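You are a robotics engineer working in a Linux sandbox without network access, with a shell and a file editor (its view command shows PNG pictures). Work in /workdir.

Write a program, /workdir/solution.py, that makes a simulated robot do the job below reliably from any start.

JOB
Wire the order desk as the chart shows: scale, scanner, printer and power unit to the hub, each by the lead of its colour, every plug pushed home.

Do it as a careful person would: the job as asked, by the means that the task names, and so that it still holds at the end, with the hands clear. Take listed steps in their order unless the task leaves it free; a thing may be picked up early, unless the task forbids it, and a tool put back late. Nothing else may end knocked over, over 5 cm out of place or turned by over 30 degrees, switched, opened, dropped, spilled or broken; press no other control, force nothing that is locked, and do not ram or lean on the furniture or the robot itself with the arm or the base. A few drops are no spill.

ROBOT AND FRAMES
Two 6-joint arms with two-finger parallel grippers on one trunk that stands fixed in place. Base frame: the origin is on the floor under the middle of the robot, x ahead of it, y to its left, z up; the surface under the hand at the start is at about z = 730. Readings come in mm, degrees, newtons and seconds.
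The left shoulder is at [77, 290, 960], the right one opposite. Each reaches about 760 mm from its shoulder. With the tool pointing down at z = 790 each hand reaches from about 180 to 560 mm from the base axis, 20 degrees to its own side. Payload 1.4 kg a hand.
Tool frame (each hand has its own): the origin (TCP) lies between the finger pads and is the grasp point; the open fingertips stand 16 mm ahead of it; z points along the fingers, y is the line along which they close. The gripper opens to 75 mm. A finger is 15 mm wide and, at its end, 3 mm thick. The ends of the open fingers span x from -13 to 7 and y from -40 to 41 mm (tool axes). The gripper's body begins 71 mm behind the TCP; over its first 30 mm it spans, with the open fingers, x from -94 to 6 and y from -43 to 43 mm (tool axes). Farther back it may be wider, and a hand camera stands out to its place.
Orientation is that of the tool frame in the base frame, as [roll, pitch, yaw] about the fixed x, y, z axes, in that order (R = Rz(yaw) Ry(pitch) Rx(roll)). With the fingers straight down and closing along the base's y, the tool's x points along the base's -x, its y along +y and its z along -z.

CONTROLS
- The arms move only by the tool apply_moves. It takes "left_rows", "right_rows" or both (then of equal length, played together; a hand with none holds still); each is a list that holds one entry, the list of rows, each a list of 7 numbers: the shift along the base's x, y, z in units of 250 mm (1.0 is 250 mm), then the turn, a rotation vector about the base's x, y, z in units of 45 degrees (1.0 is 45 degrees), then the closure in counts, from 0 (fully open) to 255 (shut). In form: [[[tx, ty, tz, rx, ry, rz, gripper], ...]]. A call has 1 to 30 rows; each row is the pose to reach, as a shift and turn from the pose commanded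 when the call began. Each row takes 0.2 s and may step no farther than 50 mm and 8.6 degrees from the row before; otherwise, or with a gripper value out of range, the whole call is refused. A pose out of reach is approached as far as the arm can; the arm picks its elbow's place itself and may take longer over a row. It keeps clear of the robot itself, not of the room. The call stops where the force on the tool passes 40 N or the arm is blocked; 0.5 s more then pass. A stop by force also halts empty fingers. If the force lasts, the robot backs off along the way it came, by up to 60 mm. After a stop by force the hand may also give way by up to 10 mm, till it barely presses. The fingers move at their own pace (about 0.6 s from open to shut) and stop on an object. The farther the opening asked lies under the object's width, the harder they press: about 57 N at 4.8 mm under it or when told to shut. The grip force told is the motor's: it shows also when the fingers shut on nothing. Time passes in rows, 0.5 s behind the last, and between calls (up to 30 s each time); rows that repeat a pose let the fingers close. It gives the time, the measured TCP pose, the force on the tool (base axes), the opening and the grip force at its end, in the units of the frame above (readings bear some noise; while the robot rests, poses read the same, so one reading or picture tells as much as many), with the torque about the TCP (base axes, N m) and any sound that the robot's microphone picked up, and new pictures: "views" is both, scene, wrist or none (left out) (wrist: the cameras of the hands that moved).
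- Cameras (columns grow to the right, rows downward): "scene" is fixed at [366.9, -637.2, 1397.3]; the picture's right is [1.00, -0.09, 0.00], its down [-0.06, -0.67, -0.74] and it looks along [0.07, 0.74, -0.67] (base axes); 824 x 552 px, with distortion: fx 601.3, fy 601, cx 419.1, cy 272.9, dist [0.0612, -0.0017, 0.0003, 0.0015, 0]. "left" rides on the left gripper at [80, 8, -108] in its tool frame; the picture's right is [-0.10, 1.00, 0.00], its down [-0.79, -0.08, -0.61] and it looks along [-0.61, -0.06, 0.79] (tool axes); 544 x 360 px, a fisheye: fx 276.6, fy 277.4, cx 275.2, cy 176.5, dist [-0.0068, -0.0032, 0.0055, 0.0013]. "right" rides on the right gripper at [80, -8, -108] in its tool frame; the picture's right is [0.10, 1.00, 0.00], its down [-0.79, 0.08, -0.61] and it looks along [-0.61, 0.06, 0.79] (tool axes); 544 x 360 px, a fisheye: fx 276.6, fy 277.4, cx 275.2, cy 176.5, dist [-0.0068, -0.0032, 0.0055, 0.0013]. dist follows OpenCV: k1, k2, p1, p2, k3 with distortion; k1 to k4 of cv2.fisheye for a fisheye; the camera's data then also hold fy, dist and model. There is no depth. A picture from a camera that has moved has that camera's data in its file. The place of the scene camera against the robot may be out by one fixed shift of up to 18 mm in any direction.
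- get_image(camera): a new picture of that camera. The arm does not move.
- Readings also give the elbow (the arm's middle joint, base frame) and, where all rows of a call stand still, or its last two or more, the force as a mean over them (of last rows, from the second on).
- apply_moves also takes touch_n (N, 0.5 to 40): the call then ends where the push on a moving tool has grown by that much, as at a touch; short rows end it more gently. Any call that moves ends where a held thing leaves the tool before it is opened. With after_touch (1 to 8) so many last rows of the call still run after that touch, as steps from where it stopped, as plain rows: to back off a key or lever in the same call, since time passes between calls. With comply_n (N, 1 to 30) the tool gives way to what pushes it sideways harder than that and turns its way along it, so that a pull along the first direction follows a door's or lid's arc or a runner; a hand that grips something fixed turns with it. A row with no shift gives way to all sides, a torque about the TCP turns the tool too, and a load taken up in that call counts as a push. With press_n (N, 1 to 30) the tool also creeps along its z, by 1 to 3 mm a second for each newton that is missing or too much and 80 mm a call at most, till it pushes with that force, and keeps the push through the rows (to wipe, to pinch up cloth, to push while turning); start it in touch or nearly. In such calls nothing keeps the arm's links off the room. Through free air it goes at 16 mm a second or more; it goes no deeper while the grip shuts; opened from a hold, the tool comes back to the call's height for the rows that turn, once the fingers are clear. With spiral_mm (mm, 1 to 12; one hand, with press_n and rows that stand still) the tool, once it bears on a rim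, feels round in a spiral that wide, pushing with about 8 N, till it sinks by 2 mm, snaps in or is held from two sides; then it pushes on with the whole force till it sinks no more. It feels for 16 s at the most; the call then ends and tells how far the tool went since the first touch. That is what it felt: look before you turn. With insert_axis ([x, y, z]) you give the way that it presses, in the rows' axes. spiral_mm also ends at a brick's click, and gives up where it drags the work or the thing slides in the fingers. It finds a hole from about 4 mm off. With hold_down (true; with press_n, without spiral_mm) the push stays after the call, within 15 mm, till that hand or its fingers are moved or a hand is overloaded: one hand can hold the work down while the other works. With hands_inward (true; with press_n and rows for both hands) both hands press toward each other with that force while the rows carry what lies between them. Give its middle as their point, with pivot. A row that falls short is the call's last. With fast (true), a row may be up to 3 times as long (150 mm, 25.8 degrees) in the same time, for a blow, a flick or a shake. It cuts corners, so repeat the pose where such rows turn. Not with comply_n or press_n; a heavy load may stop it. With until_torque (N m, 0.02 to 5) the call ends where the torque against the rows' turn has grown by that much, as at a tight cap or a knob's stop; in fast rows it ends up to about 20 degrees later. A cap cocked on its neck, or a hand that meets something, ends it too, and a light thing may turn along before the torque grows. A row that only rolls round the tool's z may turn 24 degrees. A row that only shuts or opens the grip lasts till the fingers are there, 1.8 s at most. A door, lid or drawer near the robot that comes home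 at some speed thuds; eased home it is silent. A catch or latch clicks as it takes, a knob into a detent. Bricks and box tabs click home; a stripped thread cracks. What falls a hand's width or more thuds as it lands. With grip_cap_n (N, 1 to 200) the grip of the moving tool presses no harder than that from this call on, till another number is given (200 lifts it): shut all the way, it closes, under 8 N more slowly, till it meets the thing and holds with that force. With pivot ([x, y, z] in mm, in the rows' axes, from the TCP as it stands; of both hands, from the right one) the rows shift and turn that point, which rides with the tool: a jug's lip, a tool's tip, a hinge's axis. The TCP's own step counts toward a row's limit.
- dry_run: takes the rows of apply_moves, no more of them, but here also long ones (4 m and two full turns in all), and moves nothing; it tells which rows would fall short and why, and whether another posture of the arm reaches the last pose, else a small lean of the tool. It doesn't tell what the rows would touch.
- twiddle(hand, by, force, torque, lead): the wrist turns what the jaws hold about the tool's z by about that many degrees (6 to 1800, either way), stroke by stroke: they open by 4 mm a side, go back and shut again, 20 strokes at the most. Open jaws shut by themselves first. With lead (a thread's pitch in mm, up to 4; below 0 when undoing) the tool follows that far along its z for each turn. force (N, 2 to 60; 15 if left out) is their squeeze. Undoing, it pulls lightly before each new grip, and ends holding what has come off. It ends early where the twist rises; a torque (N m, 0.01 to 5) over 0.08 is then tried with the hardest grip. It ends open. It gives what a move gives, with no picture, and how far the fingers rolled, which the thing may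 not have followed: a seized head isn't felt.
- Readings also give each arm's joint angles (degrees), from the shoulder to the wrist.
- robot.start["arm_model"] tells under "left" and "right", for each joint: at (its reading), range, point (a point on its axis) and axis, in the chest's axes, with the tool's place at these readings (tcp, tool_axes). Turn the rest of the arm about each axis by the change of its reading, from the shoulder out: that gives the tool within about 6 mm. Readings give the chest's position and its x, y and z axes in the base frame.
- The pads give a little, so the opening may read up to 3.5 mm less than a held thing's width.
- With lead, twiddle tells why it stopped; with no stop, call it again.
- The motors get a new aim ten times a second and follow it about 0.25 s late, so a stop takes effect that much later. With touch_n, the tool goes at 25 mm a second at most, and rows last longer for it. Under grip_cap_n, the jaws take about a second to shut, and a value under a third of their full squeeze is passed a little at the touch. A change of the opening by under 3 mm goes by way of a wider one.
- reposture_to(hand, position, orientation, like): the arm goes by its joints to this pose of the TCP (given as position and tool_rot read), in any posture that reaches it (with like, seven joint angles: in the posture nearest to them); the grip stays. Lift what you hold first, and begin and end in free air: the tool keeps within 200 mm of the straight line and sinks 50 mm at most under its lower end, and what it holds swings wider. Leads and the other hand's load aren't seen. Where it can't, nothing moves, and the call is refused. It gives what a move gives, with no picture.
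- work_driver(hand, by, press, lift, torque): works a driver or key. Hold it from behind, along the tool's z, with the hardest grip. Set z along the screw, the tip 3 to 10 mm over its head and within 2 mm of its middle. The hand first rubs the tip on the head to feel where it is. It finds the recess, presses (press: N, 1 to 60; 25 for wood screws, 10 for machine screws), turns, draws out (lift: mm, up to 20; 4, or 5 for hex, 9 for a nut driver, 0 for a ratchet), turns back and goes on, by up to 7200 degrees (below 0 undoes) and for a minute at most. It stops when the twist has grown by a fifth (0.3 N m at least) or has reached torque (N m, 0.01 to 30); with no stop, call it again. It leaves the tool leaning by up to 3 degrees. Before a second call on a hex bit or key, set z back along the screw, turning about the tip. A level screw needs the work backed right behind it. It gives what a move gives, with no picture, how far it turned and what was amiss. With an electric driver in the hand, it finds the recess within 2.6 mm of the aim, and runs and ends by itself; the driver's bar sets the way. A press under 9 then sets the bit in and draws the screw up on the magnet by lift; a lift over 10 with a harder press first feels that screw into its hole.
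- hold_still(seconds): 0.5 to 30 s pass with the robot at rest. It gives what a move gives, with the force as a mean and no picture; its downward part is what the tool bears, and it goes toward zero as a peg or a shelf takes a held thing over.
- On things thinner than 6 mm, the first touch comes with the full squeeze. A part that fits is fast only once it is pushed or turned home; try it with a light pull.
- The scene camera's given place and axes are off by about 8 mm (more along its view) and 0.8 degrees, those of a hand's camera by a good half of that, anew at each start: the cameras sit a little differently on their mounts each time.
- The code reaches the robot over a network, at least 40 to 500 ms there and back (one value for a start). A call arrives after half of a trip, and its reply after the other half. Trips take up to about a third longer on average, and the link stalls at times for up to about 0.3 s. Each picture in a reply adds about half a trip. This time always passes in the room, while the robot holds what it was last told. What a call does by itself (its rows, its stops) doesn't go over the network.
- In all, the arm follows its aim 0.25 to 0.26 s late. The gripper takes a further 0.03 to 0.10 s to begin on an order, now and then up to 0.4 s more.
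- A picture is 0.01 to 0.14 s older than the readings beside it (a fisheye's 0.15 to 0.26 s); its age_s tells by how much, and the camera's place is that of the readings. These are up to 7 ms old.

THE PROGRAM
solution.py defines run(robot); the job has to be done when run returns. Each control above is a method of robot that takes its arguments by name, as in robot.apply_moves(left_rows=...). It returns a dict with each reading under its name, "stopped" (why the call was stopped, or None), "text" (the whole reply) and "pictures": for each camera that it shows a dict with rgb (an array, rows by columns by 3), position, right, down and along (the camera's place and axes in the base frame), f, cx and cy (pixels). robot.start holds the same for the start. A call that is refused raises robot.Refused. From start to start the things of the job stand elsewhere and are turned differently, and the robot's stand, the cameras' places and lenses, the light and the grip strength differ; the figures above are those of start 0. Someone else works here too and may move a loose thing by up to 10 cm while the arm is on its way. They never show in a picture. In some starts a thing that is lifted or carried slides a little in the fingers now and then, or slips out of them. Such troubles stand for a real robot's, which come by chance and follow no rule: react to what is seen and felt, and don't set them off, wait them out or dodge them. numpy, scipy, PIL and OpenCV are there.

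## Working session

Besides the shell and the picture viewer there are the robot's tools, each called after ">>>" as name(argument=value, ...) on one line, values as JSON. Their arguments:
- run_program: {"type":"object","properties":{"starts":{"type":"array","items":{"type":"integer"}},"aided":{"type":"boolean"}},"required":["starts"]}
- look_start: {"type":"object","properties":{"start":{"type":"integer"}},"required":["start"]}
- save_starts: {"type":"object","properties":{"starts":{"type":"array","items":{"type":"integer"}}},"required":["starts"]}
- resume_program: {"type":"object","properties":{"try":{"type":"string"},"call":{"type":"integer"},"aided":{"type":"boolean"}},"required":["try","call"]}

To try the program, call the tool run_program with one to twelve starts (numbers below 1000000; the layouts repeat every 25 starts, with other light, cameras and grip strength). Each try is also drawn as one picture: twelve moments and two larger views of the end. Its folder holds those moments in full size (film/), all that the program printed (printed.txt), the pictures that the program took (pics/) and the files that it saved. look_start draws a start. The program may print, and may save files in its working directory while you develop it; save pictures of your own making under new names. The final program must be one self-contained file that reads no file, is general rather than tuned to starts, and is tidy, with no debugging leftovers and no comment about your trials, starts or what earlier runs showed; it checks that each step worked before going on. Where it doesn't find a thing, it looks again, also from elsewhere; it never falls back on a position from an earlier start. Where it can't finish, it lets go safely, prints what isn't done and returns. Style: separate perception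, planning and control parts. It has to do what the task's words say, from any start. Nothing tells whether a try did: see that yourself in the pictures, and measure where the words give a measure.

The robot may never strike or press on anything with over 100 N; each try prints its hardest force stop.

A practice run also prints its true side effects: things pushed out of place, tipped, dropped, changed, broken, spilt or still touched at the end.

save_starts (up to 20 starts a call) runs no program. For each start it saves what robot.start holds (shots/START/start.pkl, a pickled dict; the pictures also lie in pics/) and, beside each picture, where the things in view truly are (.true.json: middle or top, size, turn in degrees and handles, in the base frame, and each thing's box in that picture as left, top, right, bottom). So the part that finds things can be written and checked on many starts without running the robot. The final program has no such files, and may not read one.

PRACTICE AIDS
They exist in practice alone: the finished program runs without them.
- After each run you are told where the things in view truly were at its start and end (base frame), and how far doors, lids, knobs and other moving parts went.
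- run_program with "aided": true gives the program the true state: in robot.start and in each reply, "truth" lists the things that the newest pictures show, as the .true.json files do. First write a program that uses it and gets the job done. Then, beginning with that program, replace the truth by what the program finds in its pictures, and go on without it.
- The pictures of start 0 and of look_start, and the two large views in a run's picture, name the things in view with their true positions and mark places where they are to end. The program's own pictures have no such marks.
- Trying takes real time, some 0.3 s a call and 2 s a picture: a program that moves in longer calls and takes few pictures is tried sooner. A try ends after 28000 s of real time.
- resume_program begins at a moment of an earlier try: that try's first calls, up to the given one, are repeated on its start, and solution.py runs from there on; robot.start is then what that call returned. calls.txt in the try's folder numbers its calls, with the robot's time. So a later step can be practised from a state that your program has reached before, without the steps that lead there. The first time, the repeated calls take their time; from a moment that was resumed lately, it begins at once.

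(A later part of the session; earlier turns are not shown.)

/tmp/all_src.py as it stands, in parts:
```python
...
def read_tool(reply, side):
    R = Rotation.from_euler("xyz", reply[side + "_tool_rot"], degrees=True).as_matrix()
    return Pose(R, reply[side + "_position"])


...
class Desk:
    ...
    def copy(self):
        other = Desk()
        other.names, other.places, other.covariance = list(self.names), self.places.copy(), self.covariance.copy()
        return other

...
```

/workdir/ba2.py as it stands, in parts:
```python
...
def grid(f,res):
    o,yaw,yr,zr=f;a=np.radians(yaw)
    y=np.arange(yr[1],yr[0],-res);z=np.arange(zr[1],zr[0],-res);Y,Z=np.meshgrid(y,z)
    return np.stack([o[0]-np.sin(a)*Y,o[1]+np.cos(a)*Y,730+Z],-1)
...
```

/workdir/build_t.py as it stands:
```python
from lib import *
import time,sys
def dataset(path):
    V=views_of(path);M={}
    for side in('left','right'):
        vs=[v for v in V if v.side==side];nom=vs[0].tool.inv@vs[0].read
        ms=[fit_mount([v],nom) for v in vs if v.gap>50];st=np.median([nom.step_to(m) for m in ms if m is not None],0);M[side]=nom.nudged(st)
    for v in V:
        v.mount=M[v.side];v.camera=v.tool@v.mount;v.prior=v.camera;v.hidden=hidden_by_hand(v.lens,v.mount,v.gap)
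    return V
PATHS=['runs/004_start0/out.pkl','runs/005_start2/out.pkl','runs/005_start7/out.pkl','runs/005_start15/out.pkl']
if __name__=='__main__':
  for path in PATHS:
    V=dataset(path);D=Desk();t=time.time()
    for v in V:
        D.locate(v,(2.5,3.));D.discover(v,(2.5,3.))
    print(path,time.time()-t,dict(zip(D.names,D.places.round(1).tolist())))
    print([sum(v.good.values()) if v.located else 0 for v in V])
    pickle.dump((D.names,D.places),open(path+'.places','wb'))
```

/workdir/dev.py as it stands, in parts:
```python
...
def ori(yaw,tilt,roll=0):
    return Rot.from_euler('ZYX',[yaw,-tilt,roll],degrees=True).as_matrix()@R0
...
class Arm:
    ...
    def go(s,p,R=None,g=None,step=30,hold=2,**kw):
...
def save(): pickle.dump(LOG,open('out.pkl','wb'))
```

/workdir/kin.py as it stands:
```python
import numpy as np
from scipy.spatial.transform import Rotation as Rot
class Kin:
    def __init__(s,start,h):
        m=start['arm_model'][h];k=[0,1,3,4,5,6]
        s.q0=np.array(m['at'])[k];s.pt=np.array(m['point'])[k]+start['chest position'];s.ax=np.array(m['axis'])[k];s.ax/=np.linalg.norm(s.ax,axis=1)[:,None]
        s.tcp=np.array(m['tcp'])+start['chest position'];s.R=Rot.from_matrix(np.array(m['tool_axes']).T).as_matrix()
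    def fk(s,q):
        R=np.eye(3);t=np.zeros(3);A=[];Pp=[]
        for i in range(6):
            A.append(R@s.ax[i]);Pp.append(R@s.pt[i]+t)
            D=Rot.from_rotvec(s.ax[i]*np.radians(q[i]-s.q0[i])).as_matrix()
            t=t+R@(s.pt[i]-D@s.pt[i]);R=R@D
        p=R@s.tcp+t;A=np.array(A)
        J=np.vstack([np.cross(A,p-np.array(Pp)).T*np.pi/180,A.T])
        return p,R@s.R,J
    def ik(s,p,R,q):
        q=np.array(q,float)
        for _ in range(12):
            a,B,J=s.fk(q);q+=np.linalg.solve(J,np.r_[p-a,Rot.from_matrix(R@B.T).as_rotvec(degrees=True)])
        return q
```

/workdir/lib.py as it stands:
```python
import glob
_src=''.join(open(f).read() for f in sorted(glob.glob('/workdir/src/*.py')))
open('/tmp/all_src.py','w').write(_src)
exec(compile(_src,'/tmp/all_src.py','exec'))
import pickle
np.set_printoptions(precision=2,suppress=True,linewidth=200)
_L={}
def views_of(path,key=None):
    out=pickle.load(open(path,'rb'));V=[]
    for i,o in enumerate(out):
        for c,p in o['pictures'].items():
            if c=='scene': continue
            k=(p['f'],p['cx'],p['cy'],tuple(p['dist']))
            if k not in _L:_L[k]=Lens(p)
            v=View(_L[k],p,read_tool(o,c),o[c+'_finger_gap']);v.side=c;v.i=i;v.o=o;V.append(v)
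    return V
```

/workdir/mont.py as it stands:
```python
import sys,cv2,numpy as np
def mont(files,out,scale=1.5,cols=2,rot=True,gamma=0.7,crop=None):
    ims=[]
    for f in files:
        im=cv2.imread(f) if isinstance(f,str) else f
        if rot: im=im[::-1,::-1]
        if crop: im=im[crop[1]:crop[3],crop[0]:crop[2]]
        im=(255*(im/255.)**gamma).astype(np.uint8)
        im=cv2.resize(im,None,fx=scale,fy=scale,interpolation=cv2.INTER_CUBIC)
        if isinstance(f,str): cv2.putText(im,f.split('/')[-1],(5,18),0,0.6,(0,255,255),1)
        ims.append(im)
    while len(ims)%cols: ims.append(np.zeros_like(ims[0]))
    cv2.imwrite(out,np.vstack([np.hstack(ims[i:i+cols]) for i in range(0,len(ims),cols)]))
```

```bash
cd /workdir; cat cal_plug.py | head -30; cat > lay.py <<'E'
import json,glob,numpy as np
for s in range(25):
    T={}
    for f in glob.glob(f'shots/{s}/pics/*.true.json'):
        for t in json.load(open(f))['things']:
            T[(t['name'],tuple(t['centre']))]=t
    line=f'{s:2d} '
    for c in('yellow','red','white','blue'):
        ps=sorted([t for t in T.values() if t['name']==c+' plug'],key=lambda t:-t['centre'][1])
        line+=c[0].upper()+':'+' '.join('(%d,%d,%d|%d|%d)'%(*t['centre'][:2],t['centre'][2]-730,(t['yaw']+90+180)%360-180,t['size'][2]) for t in ps)+' '
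    for n in('postal scale','slip printer'):
        for t in T.values():
            if t['name']==n: line+=' %s(%d,%d|%d)'%(n[:2],*t['centre'][:2],t['yaw']+90)
    print(line)
E
python3 lay.py
python3 - <<'E'
import sys;sys.path.insert(0,'/workdir')
from mont import *
import pickle
out=pickle.load(open('/workdir/runs/004_start0/out.pkl','rb'))
ims=[]
for i in range(68,len(out)):
    o=out[i]
    for c,p in o['pictures'].items():
        if c=='left':
            ims.append(p['rgb'][:,:,::-1].copy());print(i,o['left_position'],o['left_tool_rot'],o['left_finger_gap'])
mont(ims[-6:],'/workdir/v/a.png',1.0,3)
E
```

```text
from build_t import *
import json
from scipy.optimize import least_squares as ls
STARTS=[0,2,7,15]
def truth(s):
    T={}
    for c in ['scene','left','right']:
        for t in json.load(open(f'shots/{s}/pics/000_{c}.true.json'))['things']:
            if 'plug' in t['name']: T[tuple(t['centre'])]=t
    R=[]
    for t in T.values():
        col=t['name'].split()[0];sh={(17,47):USB_A,(14,44):USB_C,(12,52):JACK,(12,48):BARREL,(15,51):NETWORK}[int(t['size'][0]),int(t['size'][2])]
        R.append((col,sh,np.array(t['centre']),t['yaw']+90,t['size'][2]))
    return R
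if __name__=='__main__':
  offs={}
  for s,path in zip(STARTS,PATHS):
    V=[v for v in dataset(path) if v.gap>50];D=Desk()
    for rep in range(2):
      for v in V:
        v.camera=v.prior;v.located=False;D.locate(v,(2.5,3.));D.discover(v,(2.5,3.))
    print(s,dict(zip(D.names,D.places.round(1).tolist())),[sum(v.good.values()) if v.located else 0 for v in V])
    V=[v for v in V if v.located and sum(v.good.values())>25]
    for v in V:
        for n,(spots,pix,W) in v.matches.items():
            P=D.pose(FRONTS[n].body);eye=P.inv@v.camera;d=v.lens.ray(pix)@eye.R.T;X=eye.p+d*(-eye.p[0]/d[:,:1])
            for sp,x,r in zip(spots,X,np.linalg.norm(X-eye.p,axis=1)):
                if r<220: offs.setdefault((n,sp[1]),[]).append(x[1:]-sp)
    pickle.dump((D.names,D.places,[(v.i,v.side,v.camera.R,v.camera.p) for v in V]),open(path+'.loc','wb'))
  for k in sorted(offs): print(k,len(offs[k]),np.median(offs[k],0),1.48*np.median(abs(offs[k]-np.median(offs[k],0)),0))
 0 Y:(500,415,4|-5|44) (486,239,5|-5|47) R:(445,164,6|-14|52) (426,95,5|-13|47) W:(489,56,6|-10|48) (477,-14,6|-9|48) B:(462,-109,6|-9|51) (433,-283,6|-9|51)  sl(635,-228|-7)
 1 Y:(342,317,4|-1|44) (341,141,5|-1|47) R:(405,-50,6|-19|52) (374,-120,5|-17|47) W:(384,-12,6|7|48) (407,-84,6|3|48) B:(352,-207,6|8|51) (378,-381,6|8|51)  po(576,231|-1) sl(563,-307|6)
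 2 Y:(396,254,4|-19|44) (338,87,5|-19|47) R:(404,-24,6|-35|52) (361,-82,5|-35|47) W:(363,-146,6|12|48) (377,-216,6|12|48) B:(341,-259,6|7|51) (363,-434,6|7|51)  po(591,190|1) sl(545,-360|-1)
 3 Y:(457,470,4|25|44) (534,312,5|26|47) R:(461,312,6|36|52) (501,244,5|31|47) W:(480,9,6|-5|48) (473,-63,6|-5|48) B:(439,-96,6|3|51) (450,-272,6|3|51)  po(675,377|3)
 4 Y:(442,455,4|3|44) (452,279,5|3|47) R:(432,208,6|-18|52) (408,140,5|-18|47) W:(482,41,6|8|48) (492,-30,6|8|48) B:(358,36,6|3|51) (366,-140,6|3|51)  po(622,407|29) sl(657,-185|-16)
 5 Y:(394,438,4|17|44) (447,271,5|17|47) R:(412,224,6|8|52) (420,152,5|8|47) W:(494,22,6|-10|48) (481,-49,6|-12|48) B:(384,-59,6|17|51) (448,-218,6|22|51)  po(671,379|3) sl(631,-186|-17)
 6 Y:(383,223,4|13|44) (425,52,5|14|47) R:(381,-14,6|10|52) (391,-85,5|10|47) W:(357,-130,6|0|48) (357,-202,6|0|48) B:(388,-249,6|-18|51) (333,-416,6|-18|51)  po(558,176|0) sl(567,-372|-8)
 7 Y:(288,189,4|13|44) (330,18,5|13|47) R:(406,119,6|9|52) (416,48,5|9|47) W:(422,-18,6|-6|48) (414,-89,6|-6|48) B:(380,-263,6|15|51) (424,-433,6|15|51)  po(563,253|12) sl(568,-311|-2)
 8 Y:(402,384,4|5|44) (419,209,5|5|47) R:(355,141,6|29|52) (388,77,5|30|47) W:(414,-16,6|10|48) (426,-87,6|10|48) B:(321,-129,6|29|51) (407,-283,6|29|51)  po(566,339|2) sl(587,-212|2)
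 9 Y:(353,197,4|9|44) (384,23,6|9|47) R:(452,63,6|12|52) (464,-7,5|12|47) W:(453,-61,6|2|48) (455,-133,6|2|48) B:(410,-259,6|31|51) (502,-409,6|31|51)  po(595,224|0) sl(658,-308|6)
10 Y:(414,261,4|27|44) (494,104,5|27|47) R:(459,2,6|16|52) (475,-68,5|16|47) W:(445,-90,7|1|48) (445,-178,6|-15|48) B:(492,-250,6|-5|51) (476,-426,6|-5|51)  po(638,196|9) sl(613,-369|-2)
11 Y:(418,395,4|4|44) (432,219,5|4|47) R:(375,78,6|-6|52) (366,6,5|-6|47) W:(409,-67,6|23|48) (437,-133,6|23|48) B:(333,-131,6|6|51) (352,-307,6|6|51)  po(592,306|16) sl(554,-268|-11)
12 Y:(449,374,4|-6|44) (433,199,5|-6|47) R:(483,121,6|-27|52) (447,58,5|-27|47) W:(503,-80,6|-9|48) (492,-151,6|-9|48) B:(475,-26,6|-2|51) (470,-202,6|-2|51)  po(637,340|6)
13 Y:(343,259,4|-10|44) (314,85,5|-10|47) R:(430,66,6|12|52) (443,-5,5|12|47) W:(429,-78,6|24|48) (458,-144,6|24|48) B:(417,-248,6|1|51) (419,-424,6|1|51)  po(567,246|20) sl(591,-318|-4)
14 Y:(369,312,4|7|44) (390,137,5|7|47) R:(392,80,6|-4|52) (385,8,5|-4|47) W:(390,-46,6|20|48) (415,-113,6|20|48) B:(428,-200,6|-18|51) (374,-368,6|-18|51)  po(557,223|-1) sl(554,-330|-9)
15 Y:(423,313,4|-17|44) (372,145,5|-17|47) R:(470,94,6|-30|52) (432,33,5|-30|47) W:(464,-38,6|-21|48) (438,-105,6|-21|48) B:(465,-155,6|-22|51) (399,-319,6|-22|51)  po(607,272|0) sl(618,-260|-3)
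16 Y:(395,323,4|2|44) (402,147,5|2|47) R:(350,89,6|9|52) (359,17,5|9|47) W:(442,-23,6|-5|48) (436,-95,6|-5|48) B:(335,-159,6|7|51) (357,-334,6|7|51)  po(549,296|6) sl(547,-264|-5)
17 Y:(424,293,4|-3|44) (415,117,5|-3|47) R:(437,152,6|5|52) (441,80,5|5|47) W:(434,44,6|4|48) (439,-28,6|4|48) B:(333,-7,6|-5|51) (318,-182,6|-5|51)  po(615,333|1) sl(558,-205|-3)
18 Y:(464,290,4|-24|44) (393,129,5|-24|47) R:(462,76,6|24|52) (489,9,5|24|47) W:(470,-74,6|-5|48) (463,-145,6|-5|48) B:(364,-114,6|10|51) (393,-289,6|10|51)  po(623,238|4) sl(607,-342|-18)
19 Y:(383,314,4|7|44) (406,140,5|7|47) R:(362,76,6|12|52) (374,6,5|12|47) W:(451,-77,6|-3|48) (448,-148,6|-3|48) B:(417,-207,6|5|51) (432,-382,6|5|51)  po(557,242|3) sl(573,-330|-7)
20 Y:(460,256,4|2|44) (468,80,5|2|47) R:(440,11,6|-28|52) (405,-51,5|-27|47) W:(400,-128,6|29|48) (433,-192,7|27|48) B:(460,-248,6|-24|51) (389,-409,6|-24|51)  po(623,192|9)
21 Y:(433,362,4|11|44) (468,190,5|11|47) R:(402,131,6|11|52) (413,60,5|11|47) W:(470,23,6|-3|48) (467,-48,6|-3|48) B:(371,-98,6|26|51) (447,-256,6|26|51)  po(646,332|5) sl(626,-204|4)
22 Y:(339,295,4|7|44) (363,120,5|7|47) R:(428,46,6|-29|52) (391,-15,5|-29|47) W:(373,-81,6|-18|48) (351,-149,6|-18|48) B:(357,-207,6|23|51) (427,-369,6|23|51)  po(579,231|-4) sl(573,-329|-7)
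23 Y:(414,393,4|2|44) (421,217,5|2|47) R:(339,142,6|48|52) (411,76,5|35|47) W:(409,15,7|-28|48) (365,-42,6|-29|48) B:(408,-100,6|-6|51) (390,-275,6|-6|51)  po(563,340|5) sl(574,-227|-19)
24 Y:(474,432,4|-22|44) (409,269,5|-22|47) R:(418,213,6|-3|52) (412,142,5|-3|47) W:(498,105,6|-26|48) (466,41,6|-26|48) B:(448,-74,6|-13|51) (410,-246,6|-13|51)  po(653,367|-12) sl(620,-153|1)
68 [331.6, 299.5, 900.0] [179.8, 0.1, -179.8] 8.1
69 [331.5, 299.5, 900.0] [179.8, 0.1, -179.8] 0.0
70 [480.6, 239.2, 776.1] [-179.9, 30.2, 175.1] 34.0
71 [481.3, 239.3, 756.9] [-179.9, 30.2, 175.2] 34.0
72 [481.0, 240.1, 747.8] [-179.9, 30.4, 175.2] 34.0
74 [481.0, 240.5, 748.1] [-180.0, 30.3, 175.2] 15.9
75 [475.5, 240.1, 781.5] [179.9, 29.6, 175.1] 15.9
76 [475.4, 130.2, 790.1] [179.7, 29.8, 179.6] 15.9
77 [486.8, 82.3, 786.0] [179.8, 29.8, 179.6] 15.9
```

View /workdir/v/a.png

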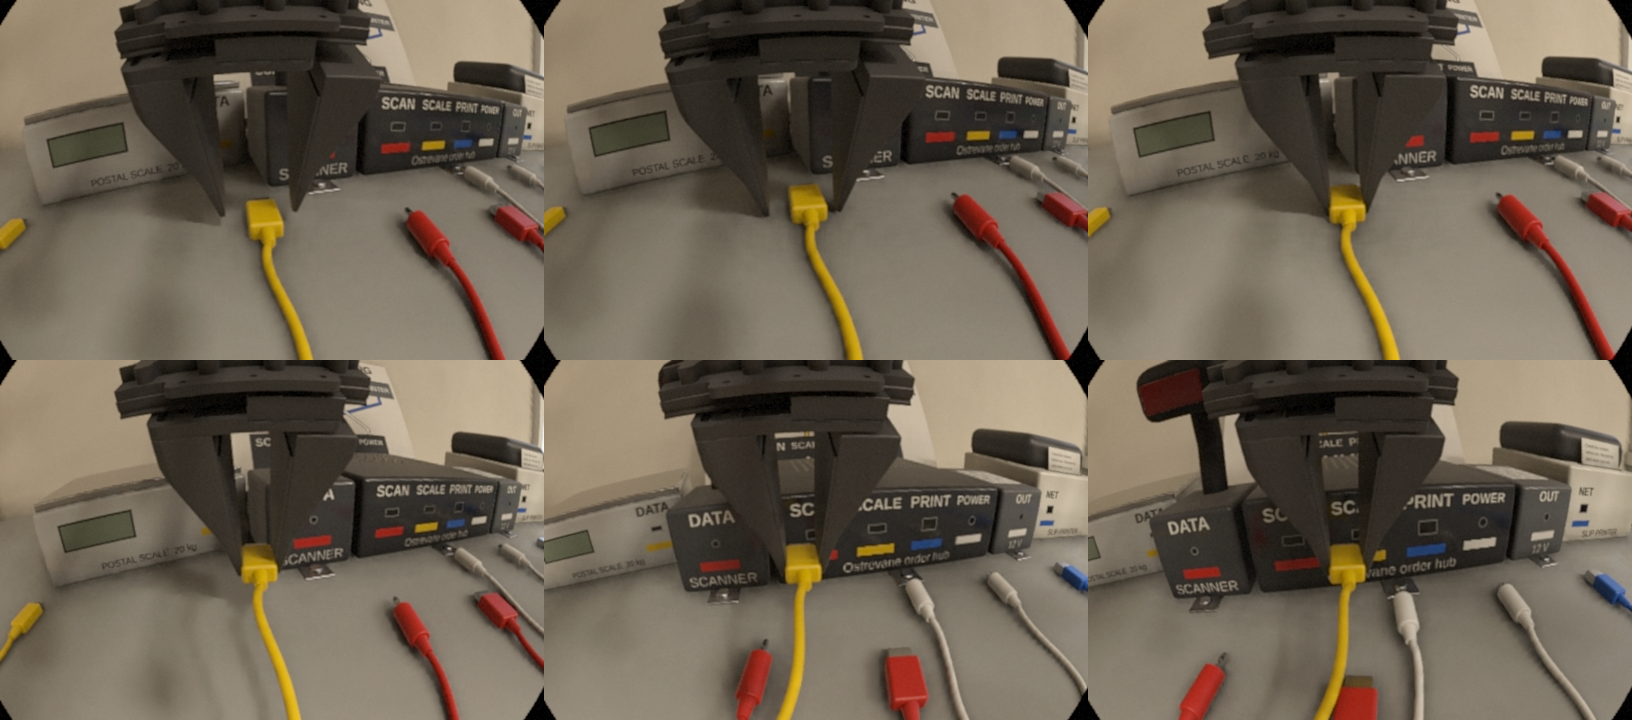

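```bash
cd /workdir; cat > solution.py <<'E'
import sys;sys.path.insert(0,'/workdir')
from dev import *
import io,contextlib
def run(robot):
    T={t['name']:t for t in robot.start['truth']}
    L=Arm(robot,'left');Rr=Arm(robot,'right')
    rec=[]
    with contextlib.redirect_stdout(io.StringIO()):
        Rr.go([300,-300,950],ori(0,20),views='both')
        L.go([300,130,950],ori(0,20),views='wrist')
        L.go([340,60,860],ori(0,30),views='wrist')
        rng=np.random.default_rng(1)
        base=np.array([430,60,790.])
        o=L.go(base,ori(0,42),views='wrist')
        p=base.copy();w=np.zeros(3)
        for k in range(70):
            s=rng.choice([0.3,1,1])
            p=base+(p-base)*0.7+rng.normal(0,4*s,3);w=w*0.7+rng.normal(0,1.2*s,3)
            R=Rot.from_rotvec(w,degrees=True).as_matrix()@ori(0,42)
            o=L.go(p,R,hold=1,**({'views':'wrist'} if k<14 else {}))
            rec.append((p.copy(),R,{a:b for a,b in o.items() if a!='pictures'}))
        g=robot.get_image(camera='left')
    print([k for k in g])
    print(g['text'])
    pickle.dump((rec,{k:v for k,v in robot.start.items() if k!='pictures'}),open('rec.pkl','wb'))
    save()
E
```

```text
(no output)
```

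>>> run_program(starts=[0,14], aided=true)

```text
start 0: the program ran to its end; ended at 97 s after 75 calls; force stops 0; side effects: none; picture: runs/006_start0/film.png
truly, at the start (base frame, mm): red lead middle [350.0, 150.0, 733.0]; red plug middle [445.0, 164.0, 736.0], turned -104.0 degrees; red plug middle [426.0, 95.0, 735.0], turned -103.0 degrees; yellow lead middle [396.0, 335.0, 732.0]; yellow plug middle [500.0, 415.0, 734.0], turned -95.0 degrees; yellow plug middle [486.0, 239.0, 735.0], turned -95.0 degrees; blue lead middle [348.0, -180.0, 732.0]; blue plug middle [433.0, -283.0, 736.0], turned -99.0 degrees; blue plug middle [462.0, -109.0, 736.0], turned -99.0 degrees; white lead middle [397.0, 35.0, 733.0]; white plug middle [477.0, -14.0, 736.0], turned -99.0 degrees; white plug middle [489.0, 56.0, 736.0], turned -100.0 degrees; slip printer middle [635.0, -228.0, 794.0], turned -97.0 degrees
truly, at the end (base frame, mm): red lead middle [350.0, 150.0, 733.0]; red plug middle [445.0, 164.0, 736.0], turned -104.0 degrees; red plug middle [426.0, 95.0, 735.0], turned -103.0 degrees; yellow lead middle [396.0, 335.0, 732.0]; yellow plug middle [500.0, 415.0, 734.0], turned -95.0 degrees; yellow plug middle [486.0, 239.0, 735.0], turned -95.0 degrees; blue lead middle [348.0, -180.0, 732.0]; blue plug middle [433.0, -283.0, 736.0], turned -99.0 degrees; blue plug middle [462.0, -109.0, 736.0], turned -99.0 degrees; white lead middle [397.0, 35.0, 733.0]; white plug middle [477.0, -14.0, 736.0], turned -99.0 degrees; white plug middle [489.0, 56.0, 736.0], turned -100.0 degrees; postal scale middle [660.0, 344.0, 767.0], turned -76.0 degrees; slip printer middle [635.0, -228.0, 794.0], turned -97.0 degrees; wiring chart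 middle [861.0, 50.0, 868.0], turned -90.0 degrees
['stopped', 'text', 'taken', 'truth', 'pictures']
taken

start 14: the program ran to its end; ended at 87 s after 75 calls; force stops 0; side effects: none; picture: runs/006_start14/film.png
truly, at the start (base frame, mm): red lead middle [301.0, 50.0, 733.0]; red plug middle [392.0, 80.0, 736.0], turned -94.0 degrees; red plug middle [385.0, 8.0, 735.0], turned -94.0 degrees; yellow lead middle [283.0, 213.0, 732.0]; yellow plug middle [369.0, 312.0, 734.0], turned -83.0 degrees; yellow plug middle [390.0, 137.0, 735.0], turned -83.0 degrees; blue lead middle [305.0, -254.0, 732.0]; blue plug middle [374.0, -368.0, 736.0], turned -108.0 degrees; blue plug middle [428.0, -200.0, 736.0], turned -108.0 degrees; white lead middle [321.0, -110.0, 733.0]; white plug middle [415.0, -113.0, 736.0], turned -70.0 degrees; white plug middle [390.0, -46.0, 736.0], turned -70.0 degrees; slip printer middle [554.0, -330.0, 794.0], turned -99.0 degrees; postal scale middle [557.0, 223.0, 768.0], turned -91.0 degrees
truly, at the end (base frame, mm): red lead middle [301.0, 50.0, 733.0]; red plug middle [392.0, 80.0, 736.0], turned -94.0 degrees; red plug middle [385.0, 8.0, 735.0], turned -94.0 degrees; yellow lead middle [283.0, 213.0, 732.0]; yellow plug middle [369.0, 312.0, 734.0], turned -83.0 degrees; yellow plug middle [390.0, 137.0, 735.0], turned -83.0 degrees; blue lead middle [305.0, -254.0, 732.0]; blue plug middle [374.0, -368.0, 736.0], turned -108.0 degrees; blue plug middle [428.0, -200.0, 736.0], turned -108.0 degrees; white lead middle [321.0, -110.0, 733.0]; white plug middle [415.0, -113.0, 736.0], turned -70.0 degrees; white plug middle [390.0, -46.0, 736.0], turned -70.0 degrees; postal scale middle [557.0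, 223.0, 768.0], turned -91.0 degrees; slip printer middle [554.0, -330.0, 794.0], turned -99.0 degrees; wiring chart middle [806.0, -105.0, 868.0], turned -92.0 degrees
['stopped', 'text', 'taken', 'truth', 'pictures']
taken
```

```bash
cd /workdir; cat > fr.py <<'E'
from lib import *
from kin import Kin,Rot
import matplotlib;matplotlib.use('Agg');import matplotlib.pyplot as plt
fig,ax=plt.subplots(2,6,figsize=(18,7))
for n,s in enumerate((0,14)):
    rec,start=pickle.load(open(f'runs/006_start{s}/rec.pkl','rb'))
    K=Kin(start,'left');C=[];Q=[]
    for p,R,o in rec:
        q=np.array(o['left_joint angles'])[[0,1,3,4,5,6]];t=read_tool(o,'left')
        Q.append(K.ik(t.p,t.R,q));C.append(K.ik(p,R,q))
    C=np.array(C);Q=np.array(Q);lag=C-Q;dq=np.diff(Q,axis=0);dc=np.diff(C,axis=0)
    print(Q[0])
    for j in range(6):
        ax[n,j].plot(dq[:,j],lag[1:,j],'.');ax[n,j].grid()
    print(K.fk(Q[0])[2])
plt.tight_layout();plt.savefig('v/a.png',dpi=80)
E
python3 fr.py
```

```text
Traceback (most recent call last):
  File "/workdir/fr.py", line 3, in <module>
    import matplotlib;matplotlib.use('Agg');import matplotlib.pyplot as plt
    ^^^^^^^^^^^^^^^^^
ModuleNotFoundError: No module named 'matplotlib'
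```

View /workdir/v/a.png

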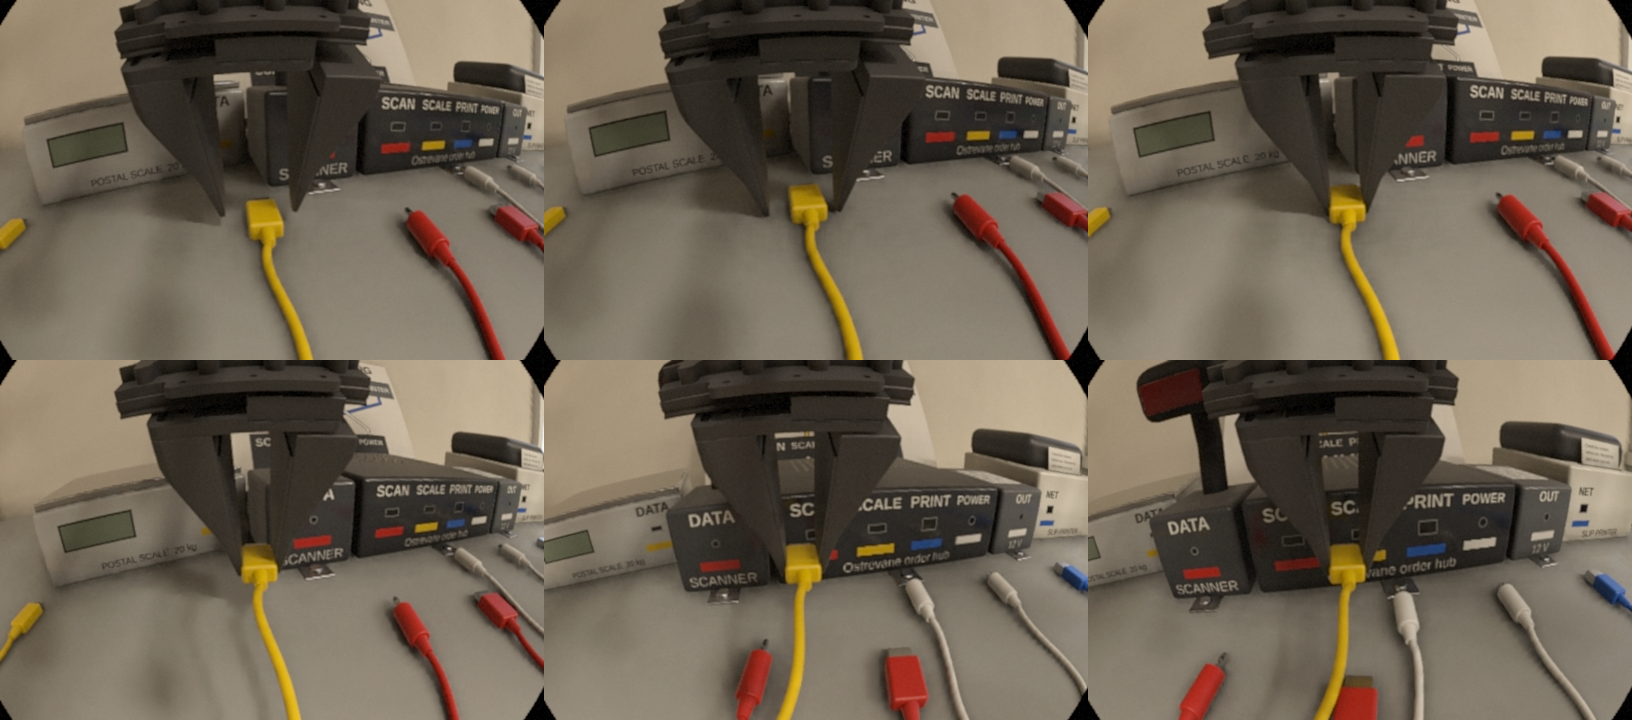

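```bash
cd /workdir; cat > fr.py <<'E'
from lib import *
from kin import Kin,Rot
im=np.full((2*260,6*260,3),255,np.uint8)
for n,s in enumerate((0,14)):
    rec,start=pickle.load(open(f'runs/006_start{s}/rec.pkl','rb'))
    K=Kin(start,'left');C=[];Q=[]
    for p,R,o in rec:
        q=np.array(o['left_joint angles'])[[0,1,3,4,5,6]];t=read_tool(o,'left')
        Q.append(K.ik(t.p,t.R,q));C.append(K.ik(p,R,q))
    C=np.array(C);Q=np.array(Q);lag=C-Q;dq=np.diff(Q,axis=0);dc=np.diff(C,axis=0)
    print(Q[0])
    for j in range(6):
        o=np.array([130+260*j,130+260*n])
        for g in np.arange(-2,2.1,1): cv2.line(im,tuple((o+[g*50,-120]).astype(int)),tuple((o+[g*50,120]).astype(int)),(200,200,200))
        for g in np.arange(-1,1.1,.5): cv2.line(im,tuple((o+[-120,g*110]).astype(int)),tuple((o+[120,g*110]).astype(int)),(200,200,200))
        for a,b in zip(dq[:,j],lag[1:,j]): cv2.circle(im,tuple((o+[np.clip(a*50,-120,120),-b*110]).astype(int)),2,(0,0,0),-1)
    print(K.fk(Q[0])[2])
    for k in range(25): print(dq[k],lag[k+1],rec[k+1][2]['left_contact_force']) if n==0 else 0
cv2.imwrite('v/a.png',im)
E
python3 fr.py
```

```text
[ 39.13  32.31 117.75  -4.41 114.9   30.5 ]
[[-4.13 -2.36 -5.38 -2.91  1.39 -0.01]
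 [-6.45  1.92  4.37  2.37  2.48 -0.77]
 [-0.   -7.27 -4.8  -1.76  0.72 -0.01]
 [ 0.    0.63  0.63  0.63  0.64 -0.66]
 [ 0.    0.78  0.78  0.78 -0.52 -0.  ]
 [-1.    0.    0.   -0.    0.56  0.75]]
[-0.37  0.01 -0.74  0.52 -0.71 -0.67] [-0.24  0.4  -0.69  0.51 -0.34 -0.41] [-0.7, -0.3, 0.2]
[ 0.06 -0.27  1.73 -1.88  0.34 -0.05] [-0.04 -0.38  0.03 -0.32 -0.23 -0.25] [0.9, -1.2, -0.3]
[ 1.01 -1.26  2.69 -4.61  1.46 -2.44] [ 0.1  -0.16 -0.37  0.18  0.16 -0.4 ] [1.4, -0.7, -0.5]
[ 0.15  0.05 -0.49  0.96  0.47  0.26] [ 0.16  0.15 -0.82  0.92  0.23  0.34] [-0.1, 1.8, 0.5]
[-0.78  0.03 -0.49 -0.61  0.07  0.27] [-0.02  0.32 -0.26 -0.36 -0.05  0.09] [-2.2, 0.1, -0.9]
[ 0.35  0.07  0.13 -0.02 -0.35  1.72] [ 0.23 -0.14  0.1   0.5  -0.35  0.51] [1.3, -0.5, 0.3]
[ 0.31 -0.08 -1.17  3.05 -0.19  0.01] [ 0.13  0.24 -0.77  0.72 -0.27 -0.08] [-1.4, 0.6, 0.4]
[-0.1   0.08  0.15 -0.27 -0.42 -1.47] [-0.03  0.56 -0.07  0.09 -0.25 -0.03] [0.9, 0.3, 0.1]
[-0.06 -0.    1.41 -1.72 -0.15  1.05] [ 0.06 -0.11  0.06 -0.27 -0.02  0.27] [0.1, 0.3, 0.5]
[-0.39  0.58 -0.98  1.53 -0.61  0.34] [-0.42  0.69 -0.72  0.44 -0.69 -0.04] [-0.6, 0.9, 0.9]
[-0.07  0.03 -0.08  0.06 -0.18 -0.04] [-0.14  0.28 -0.65  0.82 -0.22 -0.06] [-0.6, 0.1, -0.2]
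[-0.15 -0.19  1.88 -2.2   0.03  1.51] [-0.15 -0.69  0.02 -0.05 -0.08  0.15] [1.0, -1.0, -0.4]
[ 0.19  0.28 -2.96  3.38  0.67  0.73] [ 0.07  0.29 -0.53  0.77  0.22  0.64] [-0.8, 1.0, 1.2]
[-0.23 -0.63  1.13 -0.98 -1.35  1.04] [-0.3  -0.49 -0.25  0.33 -0.51  0.06] [2.1, -1.6, -0.9]
[0.65 0.12 0.04 0.91 1.48 0.41] [ 0.17 -0.22 -0.24  0.49  0.22  0.2 ] [0.2, 0.4, -0.5]
[ 0.11  0.42 -0.7   0.25  0.3  -0.52] [ 0.18  0.22 -0.67  0.84  0.18 -0.18] [-1.6, 1.2, 0.7]
[-0.07  0.01 -0.94  1.39 -0.48 -0.88] [-0.   -0.3  -0.12  0.   -0.1  -0.48] [-0.8, 0.9, -0.9]
[ 0.39 -2.03  4.19 -5.13  1.05  0.31] [-0.05 -0.54  0.08 -0.01 -0.08 -0.02] [1.2, 0.0, -0.8]
[-0.22  2.48 -2.71 -0.07  0.28 -1.15] [-0.17  0.24 -0.62  0.25 -0.19 -0.52] [-1.5, 0.7, 0.3]
[ 0.01  0.08 -0.55  0.06 -0.21 -0.25] [-0.15  0.04 -0.13  0.2  -0.13 -0.52] [-0.8, 0.4, -0.1]
[-0.46 -0.05 -0.    1.51 -1.88  0.87] [-0.28  0.09 -0.32  0.83 -0.63 -0.12] [0.0, -0.2, 0.7]
[-0.17  0.28 -1.06  1.65 -0.52 -1.28] [-0.18  0.24 -0.46  0.38 -0.48 -0.33] [-1.5, 0.6, 0.3]
[-0.01  0.84 -0.69  0.03  0.38  2.06] [-0.    0.42 -0.41  0.15  0.36  0.21] [-0.8, 0.3, 0.6]
[ 0.37  0.03 -0.49  0.76  0.79  0.02] [ 0.05  0.18 -0.33  0.41  0.02 -0.21] [-0.5, 1.9, -0.1]
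[ 0.15 -0.12 -0.59  2.38  0.94 -1.62] [-0.03 -0.14 -0.69  0.61  0.12 -0.36] [-0.2, 0.4, -0.6]
[ 39.16  32.93 116.73  -4.1  114.97  30.26]
[[-4.17 -2.36 -5.36 -2.9   1.38 -0.01]
 [-6.51  1.92  4.36  2.36  2.48 -0.77]
 [-0.   -7.33 -4.83 -1.76  0.72 -0.01]
 [ 0.    0.63  0.63  0.63  0.64 -0.66]
 [ 0.    0.78  0.78  0.78 -0.52 -0.  ]
 [-1.    0.    0.    0.    0.57  0.75]]
```

View /workdir/v/a.png

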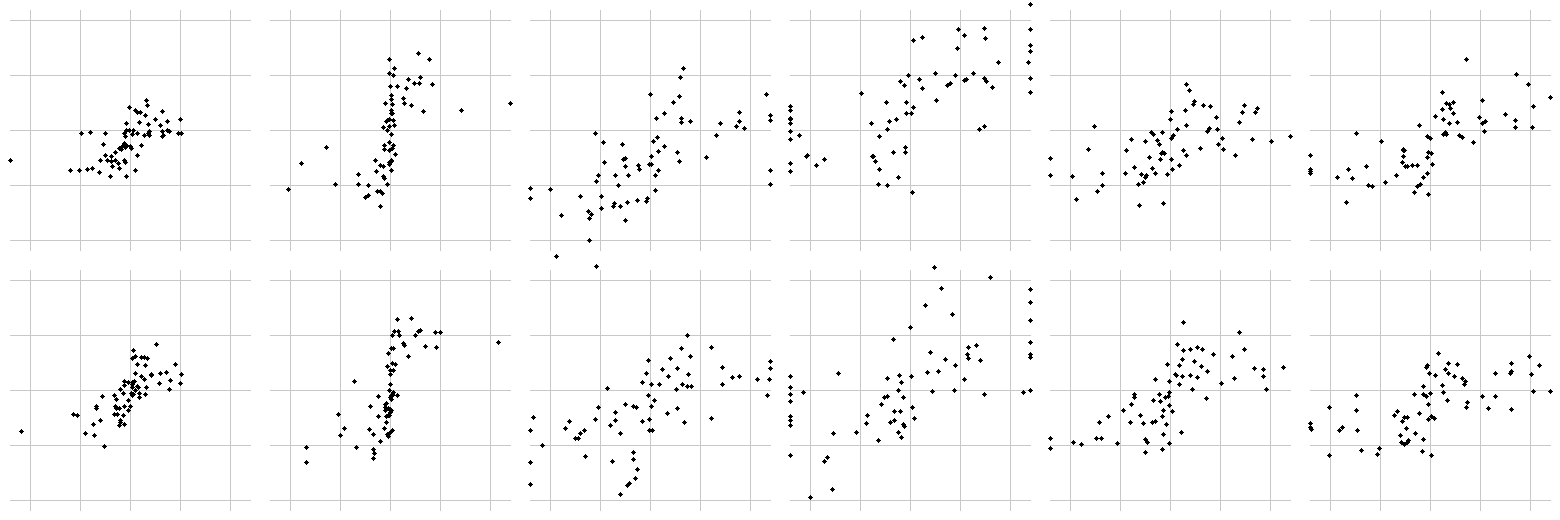

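```bash
cd /workdir; cat > fr2.py <<'E'
from lib import *
from kin import Kin,Rot
from scipy.optimize import least_squares as ls
for n,s in enumerate((0,14)):
    rec,start=pickle.load(open(f'runs/006_start{s}/rec.pkl','rb'))
    K=Kin(start,'left');C=[];Q=[];QR=[];X=[]
    for p,R,o in rec:
        q=np.array(o['left_joint angles'])[[0,1,3,4,5,6]];t=read_tool(o,'left')
        Q.append(K.ik(t.p,t.R,q));C.append(K.ik(p,R,q));QR.append(q);X.append(t.p)
    C=np.array(C);Q=np.array(Q);QR=np.array(QR);X=np.array(X)
    print('ik-read',(Q-QR).mean(0),(Q-QR).std(0))
    print('fk noise',np.std([K.fk(q)[0]-x for q,x in zip(QR,X)],0))
    J=K.fk(Q.mean(0))[2]
    for name,Z in(('read',QR),('ik',Q)):
      out=[]
      for j in range(6):
        def f(x):
            pred=np.clip(Z[:-1,j],C[1:,j]-x[0]-x[1],C[1:,j]-x[0]+x[1]);return pred-Z[1:,j]
        r=ls(f,[0,.2]);out.append([*r.x,r.fun.std(),(C-Z)[:,j].std()])
      print(name);print(np.array(out).T)
    if n==0:
        for k in range(1,30): print(C[k]-C[k-1],QR[k]-QR[k-1],C[k]-QR[k])
E
python3 fr2.py
```

```text
ik-read [-0.01  0.02  0.   -0.02 -0.02 -0.02] [0.04 0.04 0.06 0.08 0.05 0.05]
fk noise [0.21 0.31 0.26]
read
[[-0.11 -0.   -0.26  0.2  -0.15 -0.13]
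 [ 0.16  0.43  0.3   0.34  0.2   0.26]
 [ 0.11  0.12  0.23  0.23  0.18  0.17]
 [ 0.18  0.38  0.38  0.4   0.25  0.29]]
ik
[[-0.1  -0.03 -0.26  0.22 -0.13 -0.11]
 [ 0.16  0.44  0.31  0.35  0.19  0.26]
 [ 0.1   0.11  0.24  0.24  0.17  0.15]
 [ 0.18  0.39  0.39  0.41  0.25  0.28]]
[-0.57 -0.49 -0.18  0.55 -1.16 -0.81] [-0.4  0.  -0.7  0.6 -0.8 -0.7] [-0.18  0.41 -0.68  0.42 -0.35 -0.48]
[ 0.25 -1.05  2.46 -2.71  0.45  0.11] [ 0.2 -0.3  1.8 -1.9  0.4 -0.1] [-0.12 -0.34 -0.02 -0.39 -0.31 -0.27]
[ 1.15 -1.04  2.28 -4.11  1.85 -2.59] [ 0.9 -1.3  2.7 -4.7  1.3 -2.5] [ 0.12 -0.08 -0.44  0.21  0.25 -0.36]
[ 0.21  0.36 -0.93  1.7   0.54  0.99] [ 0.2  0.1 -0.5  1.   0.6  0.3] [ 0.13  0.18 -0.88  0.91  0.19  0.33]
[-0.97  0.2   0.07 -1.88 -0.21  0.03] [-0.8  0.1 -0.5 -0.8  0.   0.3] [-0.04  0.28 -0.3  -0.18 -0.03  0.06]
[ 0.6  -0.39  0.49  0.83 -0.64  2.14] [ 0.3 -0.1  0.2  0.1 -0.4  1.6] [ 0.26 -0.01 -0.01  0.55 -0.27  0.6 ]
[ 0.21  0.3  -2.04  3.28 -0.12 -0.57] [ 0.3  0.  -1.3  3.2 -0.1  0.1] [ 0.17  0.3  -0.75  0.63 -0.28 -0.08]
[-0.26  0.4   0.85 -0.9  -0.4  -1.42] [ 0.   0.1  0.1 -0.2 -0.4 -1.4] [-0.09  0.6  -0.   -0.07 -0.28 -0.09]
[ 0.03 -0.68  1.53 -2.08  0.08  1.35] [-0.1  0.   1.5 -1.9 -0.1  1. ] [ 0.04 -0.08  0.03 -0.25 -0.1   0.25]
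[-0.87  1.38 -1.75  2.25 -1.28  0.03] [-0.4  0.7 -1.1  1.6 -0.7  0.4] [-0.43  0.61 -0.62  0.4  -0.68 -0.12]
[ 0.21 -0.38 -0.01  0.43  0.3  -0.07] [ 0.   0.  -0.1  0.1 -0.1 -0.1] [-0.22  0.22 -0.53  0.73 -0.28 -0.09]
[-0.16 -1.16  2.54 -3.07  0.17  1.72] [-0.2 -0.2  1.9 -2.2  0.   1.5] [-0.18 -0.74  0.11 -0.14 -0.11  0.13]
[ 0.41  1.26 -3.5   4.2   0.97  1.22] [ 0.2  0.2 -2.9  3.3  0.6  0.7] [ 0.03  0.32 -0.49  0.77  0.26  0.65]
[-0.6  -1.41  1.41 -1.42 -2.08  0.46] [-0.3 -0.6  1.1 -0.9 -1.3  1.1] [-0.27 -0.49 -0.18  0.25 -0.52  0.02]
[1.12 0.39 0.04 1.07 2.22 0.55] [0.7 0.1 0.1 0.9 1.4 0.4] [ 0.15 -0.2  -0.23  0.42  0.29  0.17]
[ 0.13  0.87 -1.13  0.59  0.26 -0.9 ] [ 0.1  0.4 -0.7  0.2  0.4 -0.5] [ 0.18  0.27 -0.67  0.81  0.15 -0.23]
[-0.25 -0.51 -0.39  0.55 -0.76 -1.19] [ 0.   0.  -0.9  1.4 -0.5 -0.9] [-0.08 -0.24 -0.15 -0.04 -0.12 -0.52]
[ 0.34 -2.28  4.39 -5.15  1.07  0.77] [ 0.3 -2.   4.2 -5.1  1.1  0.3] [-0.03 -0.53  0.04 -0.08 -0.14 -0.05]
[-0.34  3.27 -3.41  0.19  0.17 -1.64] [-0.2  2.5 -2.8  0.   0.3 -1.1] [-0.17  0.24 -0.57  0.11 -0.28 -0.59]
[ 0.03 -0.12 -0.06  0.02 -0.15 -0.25] [ 0.   0.  -0.5  0.  -0.3 -0.3] [-0.14  0.12 -0.13  0.13 -0.13 -0.54]
[-0.59 -0.   -0.19  2.13 -2.38  1.27] [-0.4  0.   0.   1.4 -1.9  0.9] [-0.33  0.12 -0.32  0.86 -0.61 -0.17]
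[-0.07  0.44 -1.21  1.2  -0.37 -1.49] [-0.2  0.3 -1.   1.6 -0.4 -1.3] [-0.2   0.26 -0.53  0.46 -0.58 -0.36]
[ 0.17  1.02 -0.64 -0.2   1.22  2.6 ] [ 0.   0.8 -0.7  0.   0.3  2.1] [-0.03  0.48 -0.47  0.26  0.34  0.14]
[ 0.42 -0.21 -0.42  1.01  0.45 -0.4 ] [ 0.3  0.  -0.5  0.8  0.7 -0.1] [ 0.09  0.27 -0.38  0.47  0.1  -0.15]
[ 0.07 -0.44 -0.95  2.58  1.04 -1.77] [ 0.2  0.  -0.7  2.6  1.1 -1.5] [-0.03 -0.17 -0.63  0.45  0.03 -0.42]
[ 0.62 -0.42  1.98 -2.89  1.83  0.94] [ 0.6 -0.4  1.4 -2.2  1.8  0.7] [-0.01 -0.19 -0.05 -0.23  0.07 -0.18]
[ 0.84  0.22 -2.27  4.08  0.55  0.78] [ 0.9  0.  -1.2  2.9  0.7  0.4] [-0.07  0.02 -1.12  0.94 -0.08  0.2 ]
[-2.63  0.86  0.45 -3.59 -3.95 -3.33] [-2.4  0.7 -0.4 -2.7 -3.7 -2.7] [-0.3   0.18 -0.28  0.05 -0.34 -0.43]
[ 0.65 -0.71  1.   -0.64  1.1   0.6 ] [ 0.4 -0.1  0.5 -0.4  0.9  0.2] [-0.05 -0.43  0.22 -0.19 -0.13 -0.03]
ik-read [ 0.    0.03 -0.01 -0.02 -0.    0.01] [0.03 0.04 0.05 0.07 0.05 0.05]
fk noise [0.23 0.26 0.28]
read
[[-0.04  0.07 -0.18  0.04 -0.06 -0.13]
 [ 0.2   0.43  0.29  0.33  0.28  0.22]
 [ 0.11  0.11  0.19  0.26  0.15  0.14]
 [ 0.2   0.35  0.32  0.4   0.29  0.26]]
ik
[[-0.04  0.05 -0.17  0.06 -0.06 -0.14]
 [ 0.2   0.44  0.29  0.34  0.28  0.23]
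 [ 0.11  0.11  0.21  0.28  0.15  0.14]
 [ 0.2   0.36  0.34  0.43  0.3   0.25]]
```

```bash
cd /workdir; cat > solution.py <<'E'
import sys;sys.path.insert(0,'/workdir')
from dev import *
import io,contextlib
def run(robot):
    L=Arm(robot,'left');Rr=Arm(robot,'right')
    rec=[]
    with contextlib.redirect_stdout(io.StringIO()):
        Rr.go([300,-300,950],ori(0,20))
        L.go([340,60,860],ori(0,30))
        rng=np.random.default_rng(1)
        base=np.array([430,60,790.])
        o=L.go(base,ori(0,42))
        p=base.copy();w=np.zeros(3)
        def note(o,k): rec.append((p.copy(),R,{a:b for a,b in o.items() if a!='pictures'},k))
        for k in range(24):
            s=rng.choice([0.3,1,1])
            p=base+(p-base)*0.7+rng.normal(0,4*s,3);w=w*0.7+rng.normal(0,1.2*s,3)
            R=Rot.from_rotvec(w,degrees=True).as_matrix()@ori(0,42)
            note(L.go(p,R,hold=1),'move')
            if k%2: note(robot.hold_still(seconds=2),'still')
            note(L.go(p,R,hold=1),'zero')
            note(L.go(p,R,hold=6),'zero6')
        # slow ramps
        for ax in (2,1):
          for k in range(36):
            p=p.copy();p[ax]+=0.5*(1 if k<12 or k>=27 else -1)
            note(L.go(p,R,hold=1),'ramp%d'%ax)
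    pickle.dump((rec,{k:v for k,v in robot.start.items() if k!='pictures'}),open('rec.pkl','wb'))
E
```

```text
(no output)
```

>>> run_program(starts=[0], aided=true)

```text
start 0: the program ran to its end; ended at 241 s after 159 calls; force stops 0; side effects: none; picture: runs/007_start0/film.png
truly, at the start (base frame, mm): red lead middle [350.0, 150.0, 733.0]; red plug middle [445.0, 164.0, 736.0], turned -104.0 degrees; red plug middle [426.0, 95.0, 735.0], turned -103.0 degrees; yellow lead middle [396.0, 335.0, 732.0]; yellow plug middle [500.0, 415.0, 734.0], turned -95.0 degrees; yellow plug middle [486.0, 239.0, 735.0], turned -95.0 degrees; blue lead middle [348.0, -180.0, 732.0]; blue plug middle [433.0, -283.0, 736.0], turned -99.0 degrees; blue plug middle [462.0, -109.0, 736.0], turned -99.0 degrees; white lead middle [397.0, 35.0, 733.0]; white plug middle [477.0, -14.0, 736.0], turned -99.0 degrees; white plug middle [489.0, 56.0, 736.0], turned -100.0 degrees; slip printer middle [635.0, -228.0, 794.0], turned -97.0 degrees
truly, at the end (base frame, mm): red lead middle [350.0, 150.0, 733.0]; red plug middle [445.0, 164.0, 736.0], turned -104.0 degrees; red plug middle [426.0, 95.0, 735.0], turned -103.0 degrees; yellow lead middle [396.0, 335.0, 732.0]; yellow plug middle [500.0, 415.0, 734.0], turned -95.0 degrees; yellow plug middle [486.0, 239.0, 735.0], turned -95.0 degrees; blue lead middle [348.0, -180.0, 732.0]; blue plug middle [433.0, -283.0, 736.0], turned -99.0 degrees; blue plug middle [462.0, -109.0, 736.0], turned -99.0 degrees; white lead middle [397.0, 35.0, 733.0]; white plug middle [477.0, -14.0, 736.0], turned -99.0 degrees; white plug middle [489.0, 56.0, 736.0], turned -100.0 degrees; slip printer middle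 [635.0, -228.0, 794.0], turned -97.0 degrees; postal scale middle [660.0, 344.0, 767.0], turned -76.0 degrees; wiring chart middle [861.0, 50.0, 868.0], turned -90.0 degrees
```

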